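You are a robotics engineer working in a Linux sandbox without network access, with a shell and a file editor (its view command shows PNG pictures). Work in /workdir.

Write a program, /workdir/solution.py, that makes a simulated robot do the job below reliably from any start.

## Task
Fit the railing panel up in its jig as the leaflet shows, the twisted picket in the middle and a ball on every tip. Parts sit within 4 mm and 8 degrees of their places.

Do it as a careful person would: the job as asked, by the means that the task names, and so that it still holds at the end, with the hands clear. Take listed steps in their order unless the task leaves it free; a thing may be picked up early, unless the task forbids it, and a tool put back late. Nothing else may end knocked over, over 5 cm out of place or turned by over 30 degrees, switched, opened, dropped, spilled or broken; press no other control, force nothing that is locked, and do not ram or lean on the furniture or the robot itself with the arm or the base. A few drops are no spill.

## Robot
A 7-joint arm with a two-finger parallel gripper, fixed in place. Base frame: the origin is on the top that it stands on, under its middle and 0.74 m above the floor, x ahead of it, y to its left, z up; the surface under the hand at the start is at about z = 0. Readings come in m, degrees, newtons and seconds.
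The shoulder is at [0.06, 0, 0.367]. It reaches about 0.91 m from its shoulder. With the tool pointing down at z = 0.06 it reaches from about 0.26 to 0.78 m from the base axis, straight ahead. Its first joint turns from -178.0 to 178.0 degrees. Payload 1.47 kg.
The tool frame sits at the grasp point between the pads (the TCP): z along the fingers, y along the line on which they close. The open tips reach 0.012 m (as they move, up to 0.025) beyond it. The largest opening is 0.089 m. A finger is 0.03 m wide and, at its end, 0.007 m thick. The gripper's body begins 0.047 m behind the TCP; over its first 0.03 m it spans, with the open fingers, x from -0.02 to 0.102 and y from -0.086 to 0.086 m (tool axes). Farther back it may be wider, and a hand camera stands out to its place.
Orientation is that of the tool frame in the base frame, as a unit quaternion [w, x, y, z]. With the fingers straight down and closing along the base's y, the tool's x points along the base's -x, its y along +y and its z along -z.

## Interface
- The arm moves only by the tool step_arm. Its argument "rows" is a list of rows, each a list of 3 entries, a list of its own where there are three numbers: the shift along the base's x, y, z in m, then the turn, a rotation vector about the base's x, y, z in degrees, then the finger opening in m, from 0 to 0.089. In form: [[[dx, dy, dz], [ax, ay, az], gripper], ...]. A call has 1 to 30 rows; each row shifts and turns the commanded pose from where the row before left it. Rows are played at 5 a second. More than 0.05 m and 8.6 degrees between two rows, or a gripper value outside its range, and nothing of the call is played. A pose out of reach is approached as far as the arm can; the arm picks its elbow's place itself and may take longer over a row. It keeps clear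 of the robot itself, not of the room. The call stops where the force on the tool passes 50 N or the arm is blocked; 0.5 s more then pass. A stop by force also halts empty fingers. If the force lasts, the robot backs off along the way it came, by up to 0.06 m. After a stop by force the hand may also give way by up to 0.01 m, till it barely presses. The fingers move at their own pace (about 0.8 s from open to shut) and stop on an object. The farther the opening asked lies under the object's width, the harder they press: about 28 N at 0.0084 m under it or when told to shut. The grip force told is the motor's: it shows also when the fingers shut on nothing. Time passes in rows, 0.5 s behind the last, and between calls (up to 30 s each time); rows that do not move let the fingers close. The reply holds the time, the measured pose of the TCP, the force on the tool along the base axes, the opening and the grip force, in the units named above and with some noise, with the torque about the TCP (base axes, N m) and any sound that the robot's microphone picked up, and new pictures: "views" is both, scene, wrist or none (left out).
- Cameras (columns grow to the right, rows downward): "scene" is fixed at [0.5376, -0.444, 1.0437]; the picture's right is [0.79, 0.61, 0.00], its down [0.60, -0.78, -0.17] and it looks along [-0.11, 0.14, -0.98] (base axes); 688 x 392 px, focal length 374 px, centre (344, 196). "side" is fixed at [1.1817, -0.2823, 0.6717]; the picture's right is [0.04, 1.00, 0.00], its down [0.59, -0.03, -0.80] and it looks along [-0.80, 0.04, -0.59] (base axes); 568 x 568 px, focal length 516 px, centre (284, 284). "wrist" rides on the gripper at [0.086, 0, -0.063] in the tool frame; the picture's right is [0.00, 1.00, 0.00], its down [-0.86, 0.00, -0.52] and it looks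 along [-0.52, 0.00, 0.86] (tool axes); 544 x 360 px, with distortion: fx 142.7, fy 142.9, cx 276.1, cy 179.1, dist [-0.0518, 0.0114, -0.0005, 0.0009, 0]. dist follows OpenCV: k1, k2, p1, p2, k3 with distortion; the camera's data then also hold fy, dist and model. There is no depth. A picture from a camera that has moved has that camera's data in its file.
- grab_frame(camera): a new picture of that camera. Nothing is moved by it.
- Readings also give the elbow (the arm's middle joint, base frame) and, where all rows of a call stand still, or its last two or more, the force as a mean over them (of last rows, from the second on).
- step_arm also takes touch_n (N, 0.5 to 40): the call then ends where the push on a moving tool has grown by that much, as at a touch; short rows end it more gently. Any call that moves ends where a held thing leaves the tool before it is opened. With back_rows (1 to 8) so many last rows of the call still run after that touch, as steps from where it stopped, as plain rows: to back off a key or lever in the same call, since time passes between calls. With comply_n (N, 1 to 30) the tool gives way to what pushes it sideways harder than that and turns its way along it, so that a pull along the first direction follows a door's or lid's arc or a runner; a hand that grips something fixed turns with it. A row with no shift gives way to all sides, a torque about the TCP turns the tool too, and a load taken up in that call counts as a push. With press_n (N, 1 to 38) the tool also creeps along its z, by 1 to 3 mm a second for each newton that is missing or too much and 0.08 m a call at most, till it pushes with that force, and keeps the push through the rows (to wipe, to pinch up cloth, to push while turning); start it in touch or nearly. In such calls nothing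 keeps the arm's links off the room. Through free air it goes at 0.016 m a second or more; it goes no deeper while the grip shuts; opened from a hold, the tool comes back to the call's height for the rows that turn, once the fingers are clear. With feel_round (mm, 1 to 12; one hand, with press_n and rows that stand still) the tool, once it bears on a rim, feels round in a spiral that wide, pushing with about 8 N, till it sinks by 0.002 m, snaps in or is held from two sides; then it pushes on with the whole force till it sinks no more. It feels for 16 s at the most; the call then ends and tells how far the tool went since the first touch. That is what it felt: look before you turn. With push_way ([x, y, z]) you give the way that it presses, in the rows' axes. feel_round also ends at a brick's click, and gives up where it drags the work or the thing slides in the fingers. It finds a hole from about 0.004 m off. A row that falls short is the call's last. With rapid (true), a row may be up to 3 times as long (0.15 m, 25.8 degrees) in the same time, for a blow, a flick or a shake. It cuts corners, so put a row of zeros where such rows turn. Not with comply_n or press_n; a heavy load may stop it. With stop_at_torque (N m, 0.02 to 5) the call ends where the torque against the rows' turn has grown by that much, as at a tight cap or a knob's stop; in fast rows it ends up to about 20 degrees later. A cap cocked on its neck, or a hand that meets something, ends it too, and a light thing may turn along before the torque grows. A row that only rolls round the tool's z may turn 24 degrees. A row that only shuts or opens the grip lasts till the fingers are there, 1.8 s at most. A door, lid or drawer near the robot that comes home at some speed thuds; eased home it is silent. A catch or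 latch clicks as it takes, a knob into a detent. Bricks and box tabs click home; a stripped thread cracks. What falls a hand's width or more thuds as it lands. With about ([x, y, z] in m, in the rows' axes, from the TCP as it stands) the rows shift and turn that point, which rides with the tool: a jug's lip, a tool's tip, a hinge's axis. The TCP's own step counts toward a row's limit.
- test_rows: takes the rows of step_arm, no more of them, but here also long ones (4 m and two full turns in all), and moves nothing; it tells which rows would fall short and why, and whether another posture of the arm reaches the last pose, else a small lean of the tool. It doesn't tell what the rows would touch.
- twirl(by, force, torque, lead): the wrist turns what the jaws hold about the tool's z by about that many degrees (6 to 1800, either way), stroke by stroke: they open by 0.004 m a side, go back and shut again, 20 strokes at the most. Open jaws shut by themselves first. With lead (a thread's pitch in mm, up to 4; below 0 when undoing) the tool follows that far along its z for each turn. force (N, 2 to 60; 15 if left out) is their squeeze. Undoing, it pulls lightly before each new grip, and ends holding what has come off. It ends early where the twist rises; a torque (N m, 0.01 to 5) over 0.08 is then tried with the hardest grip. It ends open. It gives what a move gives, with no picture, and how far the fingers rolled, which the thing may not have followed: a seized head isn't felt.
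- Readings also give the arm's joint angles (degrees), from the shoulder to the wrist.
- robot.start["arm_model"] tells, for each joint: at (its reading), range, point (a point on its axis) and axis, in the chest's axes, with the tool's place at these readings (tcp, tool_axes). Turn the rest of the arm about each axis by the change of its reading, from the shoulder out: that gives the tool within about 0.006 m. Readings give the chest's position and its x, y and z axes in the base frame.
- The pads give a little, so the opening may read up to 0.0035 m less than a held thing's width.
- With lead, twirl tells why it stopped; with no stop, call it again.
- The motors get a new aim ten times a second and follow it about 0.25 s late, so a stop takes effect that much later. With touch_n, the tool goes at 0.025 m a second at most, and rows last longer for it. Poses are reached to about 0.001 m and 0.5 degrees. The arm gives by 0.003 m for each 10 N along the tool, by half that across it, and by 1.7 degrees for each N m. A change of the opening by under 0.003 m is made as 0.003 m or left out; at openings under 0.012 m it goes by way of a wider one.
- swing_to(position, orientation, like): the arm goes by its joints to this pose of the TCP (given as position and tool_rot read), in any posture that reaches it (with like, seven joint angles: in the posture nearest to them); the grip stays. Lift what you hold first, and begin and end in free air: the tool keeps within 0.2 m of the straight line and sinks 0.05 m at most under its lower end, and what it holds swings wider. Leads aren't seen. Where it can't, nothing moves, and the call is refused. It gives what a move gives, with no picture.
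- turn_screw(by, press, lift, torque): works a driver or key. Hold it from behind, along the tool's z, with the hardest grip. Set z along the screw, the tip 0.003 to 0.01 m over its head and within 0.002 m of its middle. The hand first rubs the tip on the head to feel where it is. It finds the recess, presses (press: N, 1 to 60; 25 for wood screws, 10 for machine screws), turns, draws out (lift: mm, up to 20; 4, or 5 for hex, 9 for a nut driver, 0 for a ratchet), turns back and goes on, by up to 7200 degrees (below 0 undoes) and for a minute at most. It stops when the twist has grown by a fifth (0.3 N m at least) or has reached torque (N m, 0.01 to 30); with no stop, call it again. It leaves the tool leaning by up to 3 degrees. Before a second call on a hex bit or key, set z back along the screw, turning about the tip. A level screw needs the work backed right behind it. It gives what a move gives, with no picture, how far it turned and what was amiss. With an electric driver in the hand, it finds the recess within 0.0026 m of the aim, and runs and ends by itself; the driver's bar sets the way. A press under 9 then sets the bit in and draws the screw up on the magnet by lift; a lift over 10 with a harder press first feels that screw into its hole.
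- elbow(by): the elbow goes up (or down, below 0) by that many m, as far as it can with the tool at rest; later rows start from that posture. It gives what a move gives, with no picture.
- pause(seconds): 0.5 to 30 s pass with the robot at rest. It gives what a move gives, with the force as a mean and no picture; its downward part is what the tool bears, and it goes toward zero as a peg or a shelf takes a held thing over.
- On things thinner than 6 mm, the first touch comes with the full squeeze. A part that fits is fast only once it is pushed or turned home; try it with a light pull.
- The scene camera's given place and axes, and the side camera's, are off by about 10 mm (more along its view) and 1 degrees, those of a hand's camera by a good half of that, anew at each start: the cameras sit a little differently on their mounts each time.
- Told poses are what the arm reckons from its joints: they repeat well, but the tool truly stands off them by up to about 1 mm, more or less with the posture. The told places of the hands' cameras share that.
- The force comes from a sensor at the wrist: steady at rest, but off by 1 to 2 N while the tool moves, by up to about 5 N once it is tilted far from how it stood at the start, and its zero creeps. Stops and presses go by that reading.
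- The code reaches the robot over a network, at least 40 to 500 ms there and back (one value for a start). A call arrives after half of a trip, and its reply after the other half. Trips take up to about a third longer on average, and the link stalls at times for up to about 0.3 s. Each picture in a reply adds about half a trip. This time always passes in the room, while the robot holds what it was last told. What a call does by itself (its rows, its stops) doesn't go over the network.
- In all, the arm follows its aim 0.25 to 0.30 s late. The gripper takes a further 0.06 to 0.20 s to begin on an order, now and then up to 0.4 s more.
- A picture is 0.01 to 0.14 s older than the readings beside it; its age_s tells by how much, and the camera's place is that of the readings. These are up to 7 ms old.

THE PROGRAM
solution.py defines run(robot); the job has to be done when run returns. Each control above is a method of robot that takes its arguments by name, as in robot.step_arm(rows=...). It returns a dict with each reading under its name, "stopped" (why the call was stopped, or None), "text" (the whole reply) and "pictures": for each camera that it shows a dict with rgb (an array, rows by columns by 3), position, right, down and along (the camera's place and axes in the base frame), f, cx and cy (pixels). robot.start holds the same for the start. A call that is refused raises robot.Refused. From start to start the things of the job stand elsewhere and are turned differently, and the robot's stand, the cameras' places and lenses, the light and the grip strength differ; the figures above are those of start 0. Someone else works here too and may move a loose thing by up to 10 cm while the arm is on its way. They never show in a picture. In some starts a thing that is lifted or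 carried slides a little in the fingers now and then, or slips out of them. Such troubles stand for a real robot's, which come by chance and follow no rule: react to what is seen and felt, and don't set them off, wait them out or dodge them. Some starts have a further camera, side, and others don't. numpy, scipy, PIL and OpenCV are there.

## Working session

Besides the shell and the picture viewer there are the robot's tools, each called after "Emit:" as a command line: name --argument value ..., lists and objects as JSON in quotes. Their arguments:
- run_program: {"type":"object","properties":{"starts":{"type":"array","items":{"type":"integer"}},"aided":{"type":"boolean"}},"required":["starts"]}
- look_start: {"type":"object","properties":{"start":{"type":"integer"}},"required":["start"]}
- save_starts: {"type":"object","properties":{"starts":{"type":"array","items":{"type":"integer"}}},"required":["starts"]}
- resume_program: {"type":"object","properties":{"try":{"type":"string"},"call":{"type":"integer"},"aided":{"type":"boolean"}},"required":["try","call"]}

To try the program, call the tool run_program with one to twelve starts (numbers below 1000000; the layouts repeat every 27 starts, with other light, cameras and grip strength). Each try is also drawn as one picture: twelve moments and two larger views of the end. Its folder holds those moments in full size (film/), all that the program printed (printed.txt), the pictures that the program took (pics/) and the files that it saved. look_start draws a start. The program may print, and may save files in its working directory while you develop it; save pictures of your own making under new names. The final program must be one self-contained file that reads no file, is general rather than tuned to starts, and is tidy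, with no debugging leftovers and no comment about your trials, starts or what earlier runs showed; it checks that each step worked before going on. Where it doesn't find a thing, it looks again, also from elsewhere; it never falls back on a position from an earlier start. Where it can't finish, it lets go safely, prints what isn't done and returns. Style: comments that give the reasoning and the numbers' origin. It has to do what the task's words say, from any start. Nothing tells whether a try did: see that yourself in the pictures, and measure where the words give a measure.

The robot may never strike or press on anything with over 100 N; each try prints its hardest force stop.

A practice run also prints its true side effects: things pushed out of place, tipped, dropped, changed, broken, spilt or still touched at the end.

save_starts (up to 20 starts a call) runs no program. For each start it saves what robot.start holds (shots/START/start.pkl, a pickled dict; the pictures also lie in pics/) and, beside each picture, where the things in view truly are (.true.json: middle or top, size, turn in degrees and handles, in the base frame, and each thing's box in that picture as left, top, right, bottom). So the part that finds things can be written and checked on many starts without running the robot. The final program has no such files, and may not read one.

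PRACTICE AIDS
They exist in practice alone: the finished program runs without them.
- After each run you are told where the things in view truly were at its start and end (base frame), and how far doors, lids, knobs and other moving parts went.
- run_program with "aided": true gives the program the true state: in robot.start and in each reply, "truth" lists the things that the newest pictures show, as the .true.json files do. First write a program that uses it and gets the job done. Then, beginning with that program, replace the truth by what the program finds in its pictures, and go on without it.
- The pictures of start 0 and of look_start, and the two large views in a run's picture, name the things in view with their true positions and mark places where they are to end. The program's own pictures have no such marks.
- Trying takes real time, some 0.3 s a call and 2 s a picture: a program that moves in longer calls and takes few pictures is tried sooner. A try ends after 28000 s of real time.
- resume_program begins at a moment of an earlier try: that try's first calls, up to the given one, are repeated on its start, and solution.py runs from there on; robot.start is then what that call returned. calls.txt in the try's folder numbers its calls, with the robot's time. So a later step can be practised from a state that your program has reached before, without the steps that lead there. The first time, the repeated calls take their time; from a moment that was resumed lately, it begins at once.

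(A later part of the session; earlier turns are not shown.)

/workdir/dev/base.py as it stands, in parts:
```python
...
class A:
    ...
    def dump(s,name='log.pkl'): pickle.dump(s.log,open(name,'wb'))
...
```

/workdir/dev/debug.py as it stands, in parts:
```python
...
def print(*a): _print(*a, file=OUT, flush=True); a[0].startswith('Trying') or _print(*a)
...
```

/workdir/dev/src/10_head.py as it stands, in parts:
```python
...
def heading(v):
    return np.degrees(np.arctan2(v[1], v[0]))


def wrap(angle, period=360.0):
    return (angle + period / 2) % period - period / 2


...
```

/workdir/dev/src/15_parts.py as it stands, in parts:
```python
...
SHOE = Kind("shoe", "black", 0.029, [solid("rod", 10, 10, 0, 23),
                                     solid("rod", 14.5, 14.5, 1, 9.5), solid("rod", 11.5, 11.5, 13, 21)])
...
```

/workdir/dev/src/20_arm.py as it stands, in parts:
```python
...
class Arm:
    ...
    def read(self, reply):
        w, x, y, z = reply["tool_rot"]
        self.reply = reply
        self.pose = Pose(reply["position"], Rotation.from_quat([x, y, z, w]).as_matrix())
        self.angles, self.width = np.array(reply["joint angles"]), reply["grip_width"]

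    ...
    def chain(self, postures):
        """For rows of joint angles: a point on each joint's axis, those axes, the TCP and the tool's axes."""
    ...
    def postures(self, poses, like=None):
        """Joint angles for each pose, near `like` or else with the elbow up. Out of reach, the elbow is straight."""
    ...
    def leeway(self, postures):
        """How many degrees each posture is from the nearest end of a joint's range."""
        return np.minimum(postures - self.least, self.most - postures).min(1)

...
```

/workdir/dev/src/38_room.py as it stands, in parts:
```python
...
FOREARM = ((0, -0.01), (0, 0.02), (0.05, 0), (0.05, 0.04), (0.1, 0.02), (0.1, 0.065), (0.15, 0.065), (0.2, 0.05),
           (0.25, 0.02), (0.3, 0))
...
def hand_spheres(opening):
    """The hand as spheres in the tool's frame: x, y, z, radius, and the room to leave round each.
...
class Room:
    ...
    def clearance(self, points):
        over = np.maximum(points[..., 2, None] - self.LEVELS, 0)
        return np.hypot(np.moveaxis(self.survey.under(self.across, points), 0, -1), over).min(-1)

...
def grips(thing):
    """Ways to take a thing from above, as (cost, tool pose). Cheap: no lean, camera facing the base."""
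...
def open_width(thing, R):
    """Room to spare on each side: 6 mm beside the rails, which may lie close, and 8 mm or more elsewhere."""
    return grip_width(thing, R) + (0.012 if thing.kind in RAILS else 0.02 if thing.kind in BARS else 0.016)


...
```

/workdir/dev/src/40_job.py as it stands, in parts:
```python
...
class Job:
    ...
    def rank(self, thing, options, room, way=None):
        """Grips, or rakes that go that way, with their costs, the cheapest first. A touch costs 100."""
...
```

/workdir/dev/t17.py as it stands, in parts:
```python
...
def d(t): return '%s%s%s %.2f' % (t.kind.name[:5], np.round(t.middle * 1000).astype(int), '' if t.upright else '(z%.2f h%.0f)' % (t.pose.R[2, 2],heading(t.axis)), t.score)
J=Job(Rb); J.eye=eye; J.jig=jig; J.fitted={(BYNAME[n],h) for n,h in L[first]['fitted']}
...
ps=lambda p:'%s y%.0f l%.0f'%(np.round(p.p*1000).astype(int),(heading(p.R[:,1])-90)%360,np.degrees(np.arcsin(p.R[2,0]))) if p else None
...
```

```bash
cd /workdir && awk '/c472 /,/c803 /' runs/039_start102/dbg.txt | cut -c1-170 | sed 's/  */ /g'; sed -n 706,716p runs/039_start102/joints.txt
```

```text
[c472 v123] STOP step_arm stopped in row 4: the held thing left the tool; the commanded pose is now the measured one
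Trying again: stopped in row 4: the held thing left the tool; the commanded pose is now the measured one
[c492 v131] ROUND 3s kept 2 of 2; missing 0; small[ 558 -111 13](z0.00 h90) 0.95
[c492 v131] FETCH t=1101 small[ 558 -111 13](z0.00 h90) 0.95 cost 8 [ 558 -111 26] y90 l0
[c497 v132] track 1.00 d [ 0.5 -0.4 -0.1] err[-0.9 1.1 0.5] tilt 90
[c498 v133] track 0.97 d [-0.1 0.1 -0.1] err[-0.9 1.2 0.4] tilt 90
[c500 v134] track 0.95 d [ 0.1 -0.4 -0.1] err[-0.9 0.9 0.2] tilt 90
[c501 v134] width 23.8
[c506 v134] set_down dz 0.2 [ 470 -103 26] y30 l0
[c508 v134] LAID 7s small[ 469 -103 12](z0.00 h30) 1.00
[c508 v134] FETCH t=1143 small[ 469 -103 12](z0.00 h30) 1.00 cost 0 [477 -99 27] y30 l55
[c513 v135] track 0.98 d [ 0.9 -2.2 -0. ] err[-1.1 0.3 0.1] tilt 90
[c514 v136] track 1.00 d [ 0.3 0.1 -0. ] err[-0.8 0.5 0.1] tilt 90
[c516 v137] track 0.86 d [0.3 0.4 0. ] err[-0.5 0.8 0.2] tilt 90
[c517 v137] width 23.8
[c519 v137] STOP step_arm stopped in row 1: the held thing left the tool; the commanded pose is now the measured one
Trying again: stopped in row 1: the held thing left the tool; the commanded pose is now the measured one
[c540 v145] ROUND 4s kept 2 of 2; missing 0; small[502 -83 13](z0.00 h30) 0.98
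[c540 v145] FETCH t=1214 small[502 -83 13](z0.00 h30) 0.98 cost 4 [502 -83 26] y210 l0
[c545 v146] track 1.00 d [ 0.3 -0.2 -0. ] err[-0.6 1.5 1.1] tilt 90
[c546 v147] track 0.98 d [ 0.2 -0.6 -0. ] err[-0.5 0.9 1.1] tilt 90
[c548 v148] track 0.97 d [-0.4 -0.8 -0.1] err[-0.8 0.1 1. ] tilt 90
[c549 v148] width 23.8
[c555 v148] set_down dz 0.9 [469 -83 26] y210 l0
[c557 v148] LAID 1s small[469 -83 12](z-0.00 h30) 1.00
[c557 v148] FETCH t=1252 small[469 -83 12](z-0.00 h30) 1.00 cost 7 [477 -79 27] y30 l55
[c562 v149] track 0.98 d [ 0.4 -1.6 -0. ] err[-0.6 0.9 0.1] tilt 90
[c563 v150] track 1.00 d [ 0.4 0.4 -0. ] err[-0.3 1.4 0.1] tilt 90
[c565 v151] track 0.86 d [0.3 0.2 0. ] err[0. 1.6 0.1] tilt 90
[c566 v151] width 23.8
[c574 v151] set_down dz 0.8 [477 -70 39] y30 l-35
[c576 v151] LAID 0s small[489 -63 29] 1.00
[c576 v151] FETCH t=1290 small[489 -63 29] 1.00 cost 0 [489 -63 29] y173 l0
[c581 v152] track 1.00 d [-0.1 0.8 -0. ] err[-0.8 0.7 0.6] tilt 0
[c582 v153] track 1.00 d [ 0.2 -0.3 -0. ] err[-0.7 0.4 0.6] tilt 0
[c587 v154] track 0.96 d [-1.2 -0.2 -0. ] err[-1.9 0.2 0.6] tilt 0
[c588 v154] width 23.8
[c592 v155] held 0.80 d [ 0.3 -0. -1.1] [0.1 0.1 0. ] err[-0.2 0.1 0.8] tilt 0
[c599 v155] fit_round (0, 0) dz -11.3 [ 365 -264 205] y62 l-0
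[c604 v156] inplace 0.94 small ball [ 0.4 -0. -0.2]
[c604 v156] FETCH t=1345 small[ 719 -204 29] 1.08 cost 0 [ 719 -204 29] y164 l0
[c609 v157] track 1.00 d [ 0.7 -1. -0. ] err[-0. 1. 0.7] tilt 0
[c610 v158] track 1.00 d [-0.5 -0.3 -0. ] err[-0.5 0.7 0.7] tilt 0
[c615 v159] track 0.92 d [-0.6 -0.1 -0. ] err[-1.1 0.6 0.7] tilt 0
[c616 v159] width 23.8
[c621 v160] held 0.80 d [ 0.6 -0. -0.7] [0. 0.1 0. ] err[0.1 0.5 1.1] tilt 0
[c629 v160] fit_round (0, 0) dz -11.4 [ 430 -263 205] y39 l0
[c634 v161] inplace 0.92 small ball [ 0.2 0.3 -0.2]
[c634 v161] FETCH t=1403 small[ 775 -232 29] 1.08 cost 18 [ 777 -233 30] y148 l16
[c639 v162] track 1.00 d [ 0.4 -1.1 -0. ] err[-0.5 1.1 0.9] tilt 0
[c640 v163] track 1.00 d [ 0.2 -0.6 -0. ] err[-0.3 0.6 0.9] tilt 0
[c645 v164] track 0.98 d [-0.1 -0.2 -0.1] err[-0.4 0.3 0.8] tilt 0
[c646 v164] width 24.1
[c649 v164] TEXT swing_to heard: thud
[c649 v164] STOP swing_to the held thing left the tool; the commanded pose is now the measured one
Trying again: the held thing left the tool; the commanded pose is now the measured one
[c654 v165] NOT IN PLACE 0.08 small ball [-0.1 0.1 0.1]
[c657 v166] NOT IN PLACE 0.10 small ball [-0.8 -0.9 -0.1]
[c661 v167] NOT IN PLACE 0.13 small ball [-0.9 -0.5 -0.4]
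[c679 v175] ROUND 3s kept 0 of 0; missing 0; small[611 -99 13](z0.00 h-76) 0.99
[c679 v175] FETCH t=1493 small[611 -99 13](z0.00 h-76) 0.99 cost 7 [611 -99 26] y104 l0
[c684 v176] track 0.98 d [ 0.7 -2.2 -0. ] err[-0.1 0.7 0.9] tilt 90
[c685 v177] track 0.99 d [ 0. 0.2 -0. ] err[-0. 1. 0.8] tilt 90
[c687 v178] track 0.96 d [-0.3 1.1 0. ] err[-0.4 2. 0.9] tilt 90
[c688 v178] width 23.8
[c693 v178] set_down dz 0.6 [ 590 -143 26] y240 l0
[c695 v178] LAID 3s small[ 589 -143 12](z0.00 h60) 1.00
[c695 v178] FETCH t=1533 small[ 589 -143 12](z0.00 h60) 1.00 cost 15 [ 594 -135 27] y60 l55
[c699 v179] track 0.98 d [-0.5 -0.5 -0. ] err[-0.4 0.2 0.1] tilt 90
[c700 v180] track 1.00 d [ 0.2 0.3 -0.1] err[-0.2 0.5 0.1] tilt 90
[c704 v181] track 0.89 d [0.2 0.1 0. ] err[-0. 0.6 0.1] tilt 90
[c705 v181] width 23.8
[c712 v181] set_down dz 3.4 [ 596 -130 42] y30 l-35
[c714 v181] LAID 0s small[ 609 -123 29] 1.00
[c714 v181] FETCH t=1572 small[ 609 -123 29] 1.00 cost 0 [ 609 -123 29] y169 l0
[c718 v182] track 0.47 d [ 3.9 -3. -0. ] err[-1.7 -6.9 8.6] tilt 90
Trying again: the small ball rests otherwise than it seemed
[c718 v182] FETCH t=1578 small[ 604 -124 12](z0.00 h-146) 0.76 cost 5 [ 604 -124 25] y214 l0
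[c722 v183] track 0.77 d [-1.1 0.2 0. ] err[-4.8 -0.6 0.2] tilt 90
[c723 v184] track 0.74 d [-0.6 -1.2 -0. ] err[-5.8 -1.2 0.2] tilt 90
[c725 v185] track 0.64 d [-1.5 -1.5 0.2] err[-7.1 -3. 0.4] tilt 90
[c726 v185] width 23.8
[c731 v185] set_down dz 0.1 [ 670 -143 26] y150 l0
[c733 v185] LAID 4s small[ 669 -143 12](z0.00 h150) 1.00
[c733 v185] FETCH t=1611 small[ 669 -143 12](z0.00 h150) 1.00 cost 10 [ 662 -138 27] y150 l55
[c738 v186] track 0.77 d [-0.9 -1.5 -0.1] err[-4.3 4.2 0.1] tilt 90
[c739 v187] track 0.60 d [-0.4 -1.8 -0.1] err[-4.5 2.9 -0. ] tilt 90
[c741 v188] track 0.51 d [0.1 0.3 0. ] err[-4.2 3.5 0. ] tilt 90
[c742 v188] width 24.1
[c751 v188] set_down dz -5.2 [ 623 -115 33] y210 l-35
[c753 v188] LAID 0s small[ 609 -123 29] 1.00
[c753 v188] FETCH t=1651 small[ 609 -123 29] 1.00 cost 0 [ 609 -123 29] y169 l0
[c757 v189] track 0.58 d [ 5.1 4.6 -0. ] err[3.5 6.7 8.6] tilt 90
[c758 v190] track 0.50 d [-1.9 -0.4 0. ] err[1.6 6.3 8.6] tilt 90
Trying again: the fingers met something beside the small ball
[c764 v191] NOT IN PLACE 0.08 small ball [-0.3 -0.2 -0. ]
[c767 v192] NOT IN PLACE 0.09 small ball [-0.6 -0.7 -0.1]
[c771 v193] NOT IN PLACE 0.13 small ball [-0.8 -0.8 -0.7]
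[c791 v201] ROUND 3s kept 0 of 0; missing 0; small[ 618 -118 13](z0.00 h31) 0.85
[c791 v201] FETCH t=1720 small[ 618 -118 13](z0.00 h31) 0.85 cost 4 [ 618 -118 26] y211 l0
[c796 v202] track 0.98 d [ 0.3 -0.6 -0. ] err[-0.4 1.5 0.7] tilt 90
[c797 v203] track 0.98 d [ 0. -0.3 -0. ] err[-0.4 1.3 0.7] tilt 90
[c801 v204] track 0.86 d [-0.3 -1.1 -0. ] err[-0.7 0.2 0.7] tilt 90
[c802 v204] width 23.8
[c803 v204] STOP step_arm stopped in row 4: the held thing left the tool; the commanded pose is now the measured one
706 step_arm 1556.9 [ 610 -108   50] [  8  71  -3  62 -38  88 142]  g23.8
707 step_arm 1558.5 [ 610 -108   78] [  8  67  -4  64 -38  88 142]  g23.8
708 swing_to 1560.5 [584 -21  32] [  0  56  -3  82   4  67 112] [ 1  0 -2  0  1  0  0] g24.1
709 swing_to 1562.4 [625 -13  58] [-10  46   0 100  44  45  82] [0 0 0 0 0 0 0] g24.1
710 swing_to 1564.3 [ 596 -131   78] [-19  35   2 118  85  24  53] [0 0 0 0 0 0 0] g24.1
711 step_arm 1565.5 [ 596 -130   50] [-20  40   2 115  89  24  48]  g24.1
712 step_arm 1567.7 [ 596 -130   42] [-20  41   3 114  91  24  46]  g24.1
713 step_arm 1569.8 [ 596 -130   42] [-20  41   3 114  91  24  46]  g38.2
714 step_arm 1571.5 [ 596 -130  101] [-18  31   1 120  82  25  57]  g38.2
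715 step_arm 1573.1 [ 596 -130  149] [-16  24  -2 122  73  27  66]  g38.2
716 swing_to 1574.9 [ 610 -101  150] [-14  28  -1 114  36  35  33] [0 0 0 0 0 0 0] g38.2
```

View /workdir/runs/039_start103/film.png

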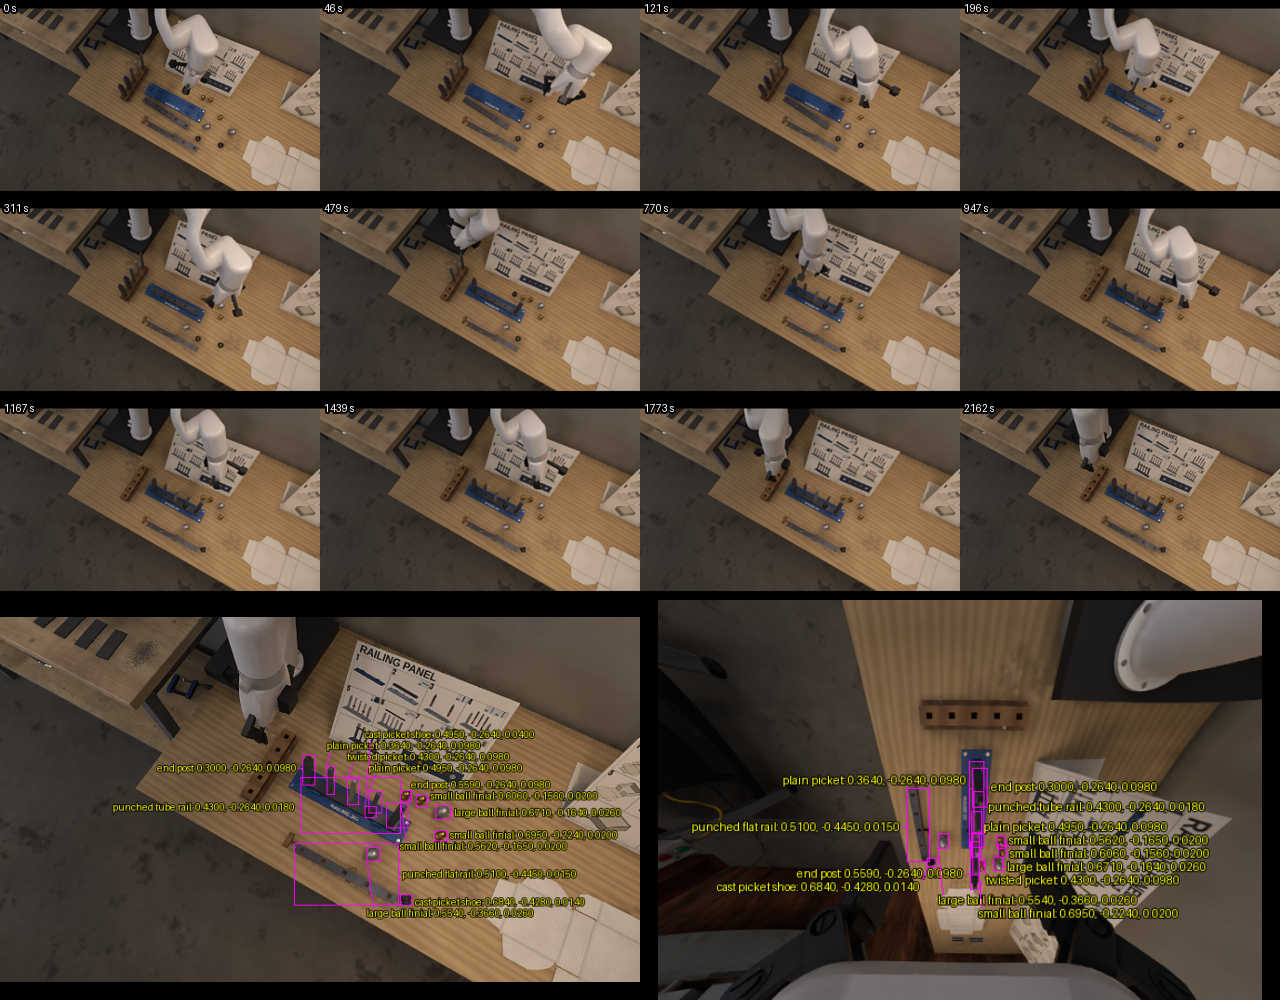

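```bash
cd /workdir/dev && cat t17.py; awk '/c318 /,/c366 /' ../runs/039_start103/dbg.txt | cut -c1-170 | sed 's/  */ /g'; sed -n 326,334p ../runs/039_start103/joints.txt
```

```text
# offline look_round on logged views: python3 dev/t17.py run first [plan]
import sys; sys.path.insert(0,'/workdir/dev')
from lib import *
run,first=sys.argv[1],int(sys.argv[2]); L,mk,eye,jig=loadjob(run)
class Rb:
    start=pickle.load(open('/workdir/shots/0/start.pkl','rb'))
def d(t): return '%s%s%s %.2f' % (t.kind.name[:5], np.round(t.middle * 1000).astype(int), '' if t.upright else '(z%.2f h%.0f)' % (t.pose.R[2, 2],heading(t.axis)), t.score)
J=Job(Rb); J.eye=eye; J.jig=jig; J.fitted={(BYNAME[n],h) for n,h in L[first]['fitted']}
J.arm.rise=lambda *a:None; F0=J.fitted; J.fitted=set(); J.look_from=lambda *a:[mk(l) for l in L[6:14]]; J.first_clutter=np.zeros((400,510))
if first>6: J.look_round(); J.first_clutter=J.clutter
J.fitted=F0; J.loose=[Thing(BYNAME[n],Pose(p,R)) for n,p,R in L[first].get('loose',[])]; old=list(J.loose)
J.look_from=lambda *a:[mk(l) for l in L[first:first+8]]; J.arm.rise=lambda *a:None
_sel=select
def select(found,wanted,k):
    print('  cand:','; '.join(d(t) for t in sorted(found,key=lambda t:-t.score)[:7])); return _sel(found,wanted,k)
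t0=time.time(); import lib; lib.select=select; J.look_round(); print('%.0fs'%(time.time()-t0),'new:','; '.join(d(t) for t in J.loose if t not in old))
seen={}
for l in L[first:first+8]: seen.update({(t['name'],tuple(t['centre'])):t for t in l['truth']})
for t in seen.values():
    if any(k in t['name'] for k in KINDS) and min([np.linalg.norm(x.pose([0,0,{SHOE:.0115,LARGE:.026,SMALL:.0205}.get(x.kind,0)])-t['centre']) for x in J.loose+J.panel(J.fitted)])>.005: print('UNSEEN',t['name'],t['centre'],t['yaw'],t['tilt'])
ps=lambda p:'%s y%.0f l%.0f'%(np.round(p.p*1000).astype(int),(heading(p.R[:,1])-90)%360,np.degrees(np.arcsin(p.R[2,0]))) if p else None
if len(sys.argv)>3:
    for t in J.loose:
        if sys.argv[3] in t.kind.name:
            t0=time.time(); c,p=J.choose_grip(t); print(d(t),'%.0f'%c,ps(p),'%.1fs'%(time.time()-t0)); room=J.room(without=t)
            if t.kind not in FITTINGS and not t.on_end:
                for w in room.ways_to_rake(t): print('  way',w,[('%.0f'%c,ps(p)) for c,p in J.rank(t,rakes(t,w),room,w)[:2]])
[c318 v79] TEXT step_arm heard: thud
[c322 v80] inplace 0.81 shoe [0.4 0.9 0.1]
[c322 v80] FETCH t=679 shoe[ 639 -386 11] 1.08 cost 0 [ 639 -386 24] y149 l0
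[c327 v81] track 1.00 d [-0.8 0.3 0. ] err[ 0.5 -0.1 -0.9] tilt 0
[c328 v82] track 1.00 d [-0.3 0.1 -0. ] err[ 0.2 -0. -0.9] tilt 0
[c330 v83] track 0.68 d [-1. 0.1 0.1] err[-0.8 0.1 -0.8] tilt 0
[c331 v83] width 28.8
[c333 v83] TEXT step_arm heard: thud
[c333 v83] STOP step_arm stopped in row 7: the held thing left the tool; the commanded pose is now the measured one
Trying again: stopped in row 7: the held thing left the tool; the commanded pose is now the measured one
[c339 v84] NOT IN PLACE 0.46 shoe [0.2 4.6 0.6]
[c342 v85] NOT IN PLACE 0.08 shoe [-1. -1.4 -0.1]
[c346 v86] NOT IN PLACE 0.39 shoe [-1.7 -1.4 -0.4]
[c365 v94] ROUND 2s kept 6 of 6; missing 0; shoe[ 686 -428 14](z-0.24 h-50) 0.99
[c365 v94] FETCH t=757 shoe[ 686 -428 14](z-0.24 h-50) 0.99 cost inf None
Trying again: the shoe is out of reach
[c370 v95] NOT IN PLACE 0.26 shoe [-0.2 0.7 0.1]
[c373 v96] NOT IN PLACE 0.10 shoe [ 0.3 -1.2 -0.1]
[c377 v97] NOT IN PLACE 0.38 shoe [-0.5 -0.9 -0.2]
[c395 v105] ROUND 2s kept 6 of 6; missing 0; shoe[ 686 -428 14](z-0.25 h-51) 0.97
[c395 v105] FETCH t=810 shoe[ 686 -428 14](z-0.25 h-51) 0.97 cost inf None
Trying again: the shoe is out of reach
[c400 v106] NOT IN PLACE 0.44 shoe [0.8 4.8 0.7]
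[c403 v107] NOT IN PLACE 0.01 shoe [0.1 0.1 0. ]
[c407 v108] NOT IN PLACE 0.39 shoe [ 2.2 -1.1 -0.3]
[c426 v116] ROUND 2s kept 6 of 6; missing 0; shoe[ 686 -428 14](z-0.20 h-50) 0.92
[c426 v116] FETCH t=866 shoe[ 686 -428 14](z-0.20 h-50) 0.92 cost inf None
Trying again: the shoe is out of reach
[c431 v117] NOT IN PLACE 0.44 shoe [-2.8 3.5 0.5]
[c434 v118] NOT IN PLACE 0.10 shoe [ 0.7 -0.7 -0. ]
[c438 v119] NOT IN PLACE 0.39 shoe [ 2.5 -1.6 -0.4]
[c457 v127] ROUND 2s kept 6 of 6; missing 0; shoe[ 686 -428 14](z-0.22 h-50) 0.91
[c457 v127] FETCH t=921 shoe[ 686 -428 14](z-0.22 h-50) 0.91 cost inf None
Trying again: the shoe is out of reach
[c462 v128] NOT IN PLACE 0.29 shoe [0.7 0.9 0.1]
[c465 v129] NOT IN PLACE 0.12 shoe [-1.2 -1.2 -0. ]
[c469 v130] NOT IN PLACE 0.36 shoe [ 2.6 -1.5 -0.4]
[c487 v138] ROUND 2s kept 6 of 6; missing 0; shoe[ 686 -428 14](z-0.25 h-51) 0.88
[c487 v138] FETCH t=974 shoe[ 686 -428 14](z-0.25 h-51) 0.88 cost inf None
Trying again: the shoe is out of reach
[c492 v139] NOT IN PLACE 0.36 shoe [0.1 5.1 0.7]
[c495 v140] NOT IN PLACE 0.02 shoe [0.3 0. 0. ]
[c499 v141] NOT IN PLACE 0.34 shoe [ 3.3 -1.6 -0.4]
[c518 v149] ROUND 2s kept 6 of 6; missing 0; shoe[ 686 -428 14](z-0.19 h-50) 0.83
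[c518 v149] FETCH t=1029 shoe[ 686 -428 14](z-0.19 h-50) 0.83 cost inf None
Trying again: the shoe is out of reach
[c523 v150] NOT IN PLACE 0.48 shoe [-0. 5. 0.7]
[c526 v151] NOT IN PLACE 0.11 shoe [-0.1 -1.7 -0.1]
[c530 v152] NOT IN PLACE 0.38 shoe [-3.2 -1.2 -0.3]
[c549 v160] ROUND 2s kept 6 of 6; missing 0; shoe[ 686 -428 14](z-0.22 h-51) 0.82
[c549 v160] FETCH t=1086 shoe[ 686 -428 14](z-0.22 h-51) 0.82 cost inf None
Trying again: the shoe is out of reach
[c554 v161] NOT IN PLACE 0.37 shoe [-0.3 4.8 0.6]
[c557 v162] NOT IN PLACE 0.06 shoe [ 0.7 -1.6 -0.1]
[c561 v163] NOT IN PLACE 0.32 shoe [ 2.8 -1.7 -0.5]
[c579 v171] ROUND 2s kept 6 of 6; missing 0; shoe[ 686 -428 14](z-0.24 h-51) 0.79
[c579 v171] FETCH t=1141 shoe[ 686 -428 14](z-0.24 h-51) 0.79 cost inf None
Trying again: the shoe is out of reach
[c584 v172] NOT IN PLACE 0.17 shoe [0.5 0.2 0. ]
[c587 v173] NOT IN PLACE 0.05 shoe [ 0.1 -1.3 -0.1]
[c591 v174] NOT IN PLACE 0.39 shoe [ 2.7 -1.4 -0.4]
[c610 v182] ROUND 2s kept 6 of 6; missing 0; shoe[ 686 -428 14](z-0.21 h-51) 0.75
[c610 v182] FETCH t=1198 shoe[ 686 -428 14](z-0.21 h-51) 0.75 cost inf None
Trying again: the shoe is out of reach
[c615 v183] NOT IN PLACE 0.29 shoe [-0.1 0.4 0.1]
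[c618 v184] NOT IN PLACE 0.11 shoe [ 0.2 -1.5 -0.1]
[c622 v185] NOT IN PLACE 0.34 shoe [-3.3 -1.6 -0.5]
[c641 v193] ROUND 2s kept 6 of 6; missing 1; 
[c641 v193] UNSEEN cast picket shoe [0.684, -0.428, 0.014] 32.0 102
[c659 v201] ROUND 2s kept 6 of 6; missing 1; 
[c659 v201] UNSEEN cast picket shoe [0.684, -0.428, 0.014] 32.0 102
[c678 v209] ROUND 2s kept 6 of 6; missing 0; shoe[ 686 -428 14](z-0.20 h-50) 0.79
[c678 v209] FETCH t=1334 shoe[ 686 -428 14](z-0.20 h-50) 0.79 cost inf None
Trying again: the shoe is out of reach
[c683 v210] NOT IN PLACE 0.44 shoe [-0.1 4.8 0.7]
[c686 v211] NOT IN PLACE 0.07 shoe [ 0.1 -1.5 -0.1]
[c690 v212] NOT IN PLACE 0.38 shoe [ 3.1 -1.2 -0.3]
[c709 v220] ROUND 3s kept 6 of 6; missing 1; 
[c709 v220] UNSEEN cast picket shoe [0.684, -0.428, 0.014] 32.0 102
[c727 v228] ROUND 2s kept 6 of 6; missing 1; 
[c727 v228] UNSEEN cast picket shoe [0.684, -0.428, 0.014] 32.0 102
[c746 v236] ROUND 2s kept 6 of 6; missing 0; shoe[ 686 -428 14](z-0.20 h-49) 0.77
[c746 v236] FETCH t=1467 shoe[ 686 -428 14](z-0.20 h-49) 0.77 cost inf None
Trying again: the shoe is out of reach
[c751 v237] NOT IN PLACE 0.37 shoe [-0.2 4.7 0.6]
[c754 v238] NOT IN PLACE 0.09 shoe [-0.1 -1.4 -0.1]
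[c758 v239] NOT IN PLACE 0.33 shoe [-0.2 -0.9 -0.2]
[c777 v247] ROUND 2s kept 6 of 6; missing 1; 
[c777 v247] UNSEEN cast picket shoe [0.684, -0.428, 0.014] 32.0 102
[c795 v255] ROUND 2s kept 6 of 6; missing 1; 
[c795 v255] UNSEEN cast picket shoe [0.684, -0.428, 0.014] 32.0 102
[c814 v263] ROUND 2s kept 6 of 6; missing 1; 
[c814 v263] UNSEEN cast picket shoe [0.684, -0.428, 0.014] 32.0 102
[c833 v271] ROUND 2s kept 6 of 6; missing 0; shoe[ 686 -428 14](z-0.23 h-51) 0.81
[c833 v271] FETCH t=1643 shoe[ 686 -428 14](z-0.23 h-51) 0.81 cost inf None
Trying again: the shoe is out of reach
[c838 v272] NOT IN PLACE 0.45 shoe [-0.6 4.7 0.6]
[c841 v273] NOT IN PLACE 0.06 shoe [-0.4 1. 0.1]
[c845 v274] NOT IN PLACE 0.35 shoe [ 3.4 -1.5 -0.4]
[c863 v282] ROUND 2s kept 6 of 6; missing 1; 
[c863 v282] UNSEEN cast picket shoe [0.684, -0.428, 0.014] 32.0 102
[c882 v290] ROUND 2s kept 6 of 6; missing 1; 
[c882 v290] UNSEEN cast picket shoe [0.684, -0.428, 0.014] 32.0 102
[c900 v298] ROUND 2s kept 6 of 6; missing 1; 
[c900 v298] UNSEEN cast picket shoe [0.684, -0.428, 0.014] 32.0 102
[c918 v306] ROUND 2s kept 6 of 6; missing 0; shoe[ 686 -428 14](z-0.25 h-49) 0.80
[c918 v306] FETCH t=1814 shoe[ 686 -428 14](z-0.25 h-49) 0.80 cost inf None
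Trying again: the shoe is out of reach
[c923 v307] NOT IN PLACE 0.29 shoe [-0.5 1.8 0.2]
[c926 v308] NOT IN PLACE 0.08 shoe [-0. -1. -0.]
[c930 v309] NOT IN PLACE 0.38 shoe [ 2.5 -1.1 -0.3]
[c949 v317] ROUND 2s kept 6 of 6; missing 1; 
[c949 v317] UNSEEN cast picket shoe [0.684, -0.428, 0.014] 32.0 102
[c968 v325] ROUND 2s kept 6 of 6; missing 1; 
[c968 v325] UNSEEN cast picket shoe [0.684, -0.428, 0.014] 32.0 102
[c986 v333] ROUND 2s kept 6 of 6; missing 1; 
[c986 v333] UNSEEN cast picket shoe [0.684, -0.428, 0.014] 32.0 102
[c1005 v341] ROUND 2s kept 6 of 6; missing 0; shoe[ 686 -428 14](z-0.19 h-50) 0.76
[c1005 v341] FETCH t=1988 shoe[ 686 -428 14](z-0.19 h-50) 0.76 cost inf None
Trying again: the shoe is out of reach
[c1010 v342] NOT IN PLACE 0.39 shoe [0.1 4.5 0.6]
[c1013 v343] NOT IN PLACE 0.06 shoe [-0.2 -0.7 -0. ]
[c1017 v344] NOT IN PLACE 0.40 shoe [ 2.1 -1.4 -0.4]
[c1036 v352] ROUND 2s kept 6 of 6; missing 1; 
[c1036 v352] UNSEEN cast picket shoe [0.684, -0.428, 0.014] 32.0 102
[c1054 v360] ROUND 2s kept 6 of 6; missing 1; 
[c1054 v360] UNSEEN cast picket shoe [0.684, -0.428, 0.014] 32.0 102
[c1073 v368] ROUND 2s kept 6 of 6; missing 1; 
[c1073 v368] UNSEEN cast picket shoe [0.684, -0.428, 0.014] 32.0 102
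[c1092 v376] ROUND 2s kept 6 of 6; missing 1; 
[c1092 v376] UNSEEN cast picket shoe [0.684, -0.428, 0.014] 32.0 102
Not fitted: shoe, flat rail, large ball, large ball, small ball, small ball, small ball
[c1094 v376] END t=2162 cpu=133
326 step_arm 685.7 [ 640 -387  146] [-34  59   0  56   0  64  -3]  g45.0
327 step_arm 687.1 [ 639 -386  145] [-34  59   0  57   0  64  -3]  g45.0
328 step_arm 688.9 [ 638 -387   84] [-34  65   0  57   0  58  -3]  g45.0
329 step_arm 690.6 [ 639 -386   64] [-34  67   0  56   0  57  -3]  g45.0
330 step_arm 693.8 [ 638 -386   24] [-34  72   0  53   0  55  -3]  g45.0
331 step_arm 695.9 [ 638 -386   26] [-34  72   0  53   1  55  -3]  g28.8
332 step_arm 697.5 [ 638 -386   64] [-34  67   0  56   1  57  -3]  g28.8
333 step_arm 699.9 [ 638 -386  280] [-33  55  -1  43   1  83  -3]  g16.7
334 step_arm 702.8 [ 635 -385  331] [-43  65  54  22 -48 100   6]  g16.7
```

```bash
cd /workdir/dev && export OMP_NUM_THREADS=1 && cat > t50.py <<'E'
import sys; sys.argv=['x','039_start103','87']
exec(open('t17.py').read())
t=[t for t in J.loose if t.kind is SHOE][0]; print(d(t)); print([d(x) for x in J.loose])
room=J.room(without=t)
for c,p in J.rank(t,grips(t),room)[:8]: print('%.0f'%c,ps(p), J.arm.postures([p])[0].round())
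def terms(room,q,opening):
    joints, axes, tcp, tool = room.arm.chain(q[None]); spheres=np.array([hand_spheres(round(opening,3))])
    forearm = np.stack([joints[:, 4] - back * axes[:, 4] - bow * axes[:, 5] for back, bow in FOREARM], 1)
    centres = np.hstack([tcp[:, None] + spheres[..., :3] @ tool.transpose(0, 2, 1), forearm])
    radii, margins = np.vstack([spheres[0, :, 3:], [(0.044, 0.02)] * len(FOREARM)]).T
    above = np.where(radii > 0.01, centres[..., 2], np.inf)
    e=((np.minimum(room.clearance(centres), above) - radii) / margins)[0]; i=e.argmin()
    return '%.2f sphere %d of %d at %s leeway %.0f'%(e[i],i,len(e),(centres[0,i]*1000).round(),room.arm.leeway(q[None])[0])
for c,p in grips(t):
    if abs(wrap(heading(p.R[:,1])-90-148))<80 and p.p[2]<.04: print(ps(p),terms(room,J.arm.postures([p])[0],open_width(t,p.R)))
pickle.dump((J.clutter,),open('/tmp/c.pkl','wb'))
E
python3 t50.py
```

```text
  cand: small[ 696 -225   29] 1.08; small[ 607 -157   29] 1.05; small[ 562 -166   29] 1.04; large[ 555 -367   34] 1.03; large[ 670 -164   34] 1.02; flat [ 512 -448   16](z0.84 h1) 0.93
  cand: shoe[ 686 -428   14](z-0.24 h-50) 0.99
2s new: shoe[ 686 -428   14](z-0.24 h-50) 0.99
shoe[ 686 -428   14](z-0.24 h-50) 0.99
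['small[ 696 -225   29] 1.08', 'small[ 607 -157   29] 1.05', 'small[ 562 -166   29] 1.04', 'large[ 555 -367   34] 1.03', 'large[ 670 -164   34] 1.02', 'flat [ 512 -448   16](z0.84 h1) 0.93', 'shoe[ 686 -428   14](z-0.24 h-50) 0.99']
252 [ 683 -425   38] y130 l16 [-33.  74.  -1.  53.  -7.  38.  22.]
258 [ 682 -424   38] y130 l22 [-33.  69.  -1.  64. -12.  26.  27.]
264 [ 681 -422   39] y130 l28 [-32.  67.  -3.  72. -21.  16.  37.]
268 [ 685 -427   29] y130 l16 [-33.  76.  -1.  50.  -6.  39.  22.]
270 [ 683 -424   38] y310 l-20 [ -33.   70.   -1.   61.  -10.   30. -155.]
271 [ 679 -420   39] y130 l35 [-32.  66.  -6.  75. -43.   7.  59.]
274 [ 685 -426   29] y130 l22 [-33.  71.  -1.  62. -12.  26.  27.]
278 [ 677 -418   38] y130 l42 [-14.  70. -21.  82.  21.  -8.  14.]
[ 686 -428   25] y130 l0 -4.95 sphere 9 of 44 at [ 610. -341.  -26.] leeway -11
[ 686 -428   34] y130 l0 -3.85 sphere 9 of 44 at [ 613. -342.  -17.] leeway -11
[ 686 -428   27] y130 l8 -1.50 sphere 16 of 44 at [ 645. -433.   20.] leeway -11
[ 685 -427   36] y130 l8 -1.50 sphere 19 of 44 at [ 639. -433.    1.] leeway -11
[ 685 -427   29] y130 l16 -1.50 sphere 13 of 44 at [ 656. -437.   31.] leeway 16
[ 683 -425   38] y130 l16 -1.25 sphere 12 of 44 at [ 657. -437.   29.] leeway 19
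[ 685 -426   29] y130 l22 -1.50 sphere 13 of 44 at [ 655. -436.   31.] leeway 28
[ 682 -424   38] y130 l22 -1.25 sphere 12 of 44 at [ 657. -436.   29.] leeway 30
[ 684 -426   30] y130 l28 -1.50 sphere 13 of 44 at [ 655. -435.   30.] leeway 35
[ 681 -422   39] y130 l28 -1.25 sphere 12 of 44 at [ 656. -435.   28.] leeway 38
[ 683 -425   30] y130 l35 -1.50 sphere 13 of 44 at [ 654. -434.   29.] leeway 38
[ 679 -420   39] y130 l35 -1.25 sphere 12 of 44 at [ 655. -434.   28.] leeway 41
[ 683 -424   29] y130 l42 -1.50 sphere 13 of 44 at [ 653. -434.   27.] leeway 45
[ 677 -418   38] y130 l42 -1.66 sphere 35 of 44 at [ 510. -275.  176.] leeway 48
[ 687 -430   29] y130 l-20 -18.37 sphere 33 of 44 at [ 320. -143. -233.] leeway -36
[ 690 -432   38] y130 l-20 -18.13 sphere 33 of 44 at [ 328. -152. -229.] leeway -35
[ 686 -428   25] y220 l0 -5.56 sphere 20 of 44 at [ 606. -383.  -30.] leeway -11
[ 686 -428   34] y220 l0 -4.43 sphere 20 of 44 at [ 609. -385.  -21.] leeway -11
[ 686 -429   27] y220 l8 -2.33 sphere 20 of 44 at [ 636. -402.   -5.] leeway -11
[ 685 -429   36] y220 l8 -0.96 sphere 21 of 44 at [ 654. -430.   45.] leeway -11
[ 685 -429   29] y220 l16 -0.00 sphere 20 of 44 at [ 655. -417.   17.] leeway -11
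[ 683 -431   38] y220 l16 -0.75 sphere 20 of 44 at [ 659. -424.   34.] leeway -11
[ 684 -430   29] y220 l22 -0.95 sphere 20 of 44 at [ 662. -426.   28.] leeway -11
[ 681 -432   38] y220 l22 -1.00 sphere 13 of 44 at [ 663. -435.   30.] leeway -11
[ 683 -430   30] y220 l28 -1.20 sphere 20 of 44 at [ 663. -428.   26.] leeway -11
[ 680 -433   39] y220 l28 0.69 sphere 13 of 44 at [ 668. -442.   39.] leeway -11
[ 683 -431   30] y220 l35 -2.00 sphere 21 of 44 at [ 650. -453.   32.] leeway -11
[ 678 -435   39] y220 l35 -1.00 sphere 13 of 44 at [ 663. -438.   26.] leeway -11
[ 682 -432   29] y220 l42 -4.66 sphere 20 of 44 at [ 640. -405.  -23.] leeway -11
[ 676 -437   38] y220 l42 -2.00 sphere 21 of 44 at [ 638. -458.   28.] leeway -11
[ 688 -427   29] y220 l-20 -15.03 sphere 20 of 44 at [ 424. -311. -106.] leeway -11
[ 690 -425   38] y220 l-20 -14.13 sphere 20 of 44 at [ 421. -308.  -99.] leeway -11
```

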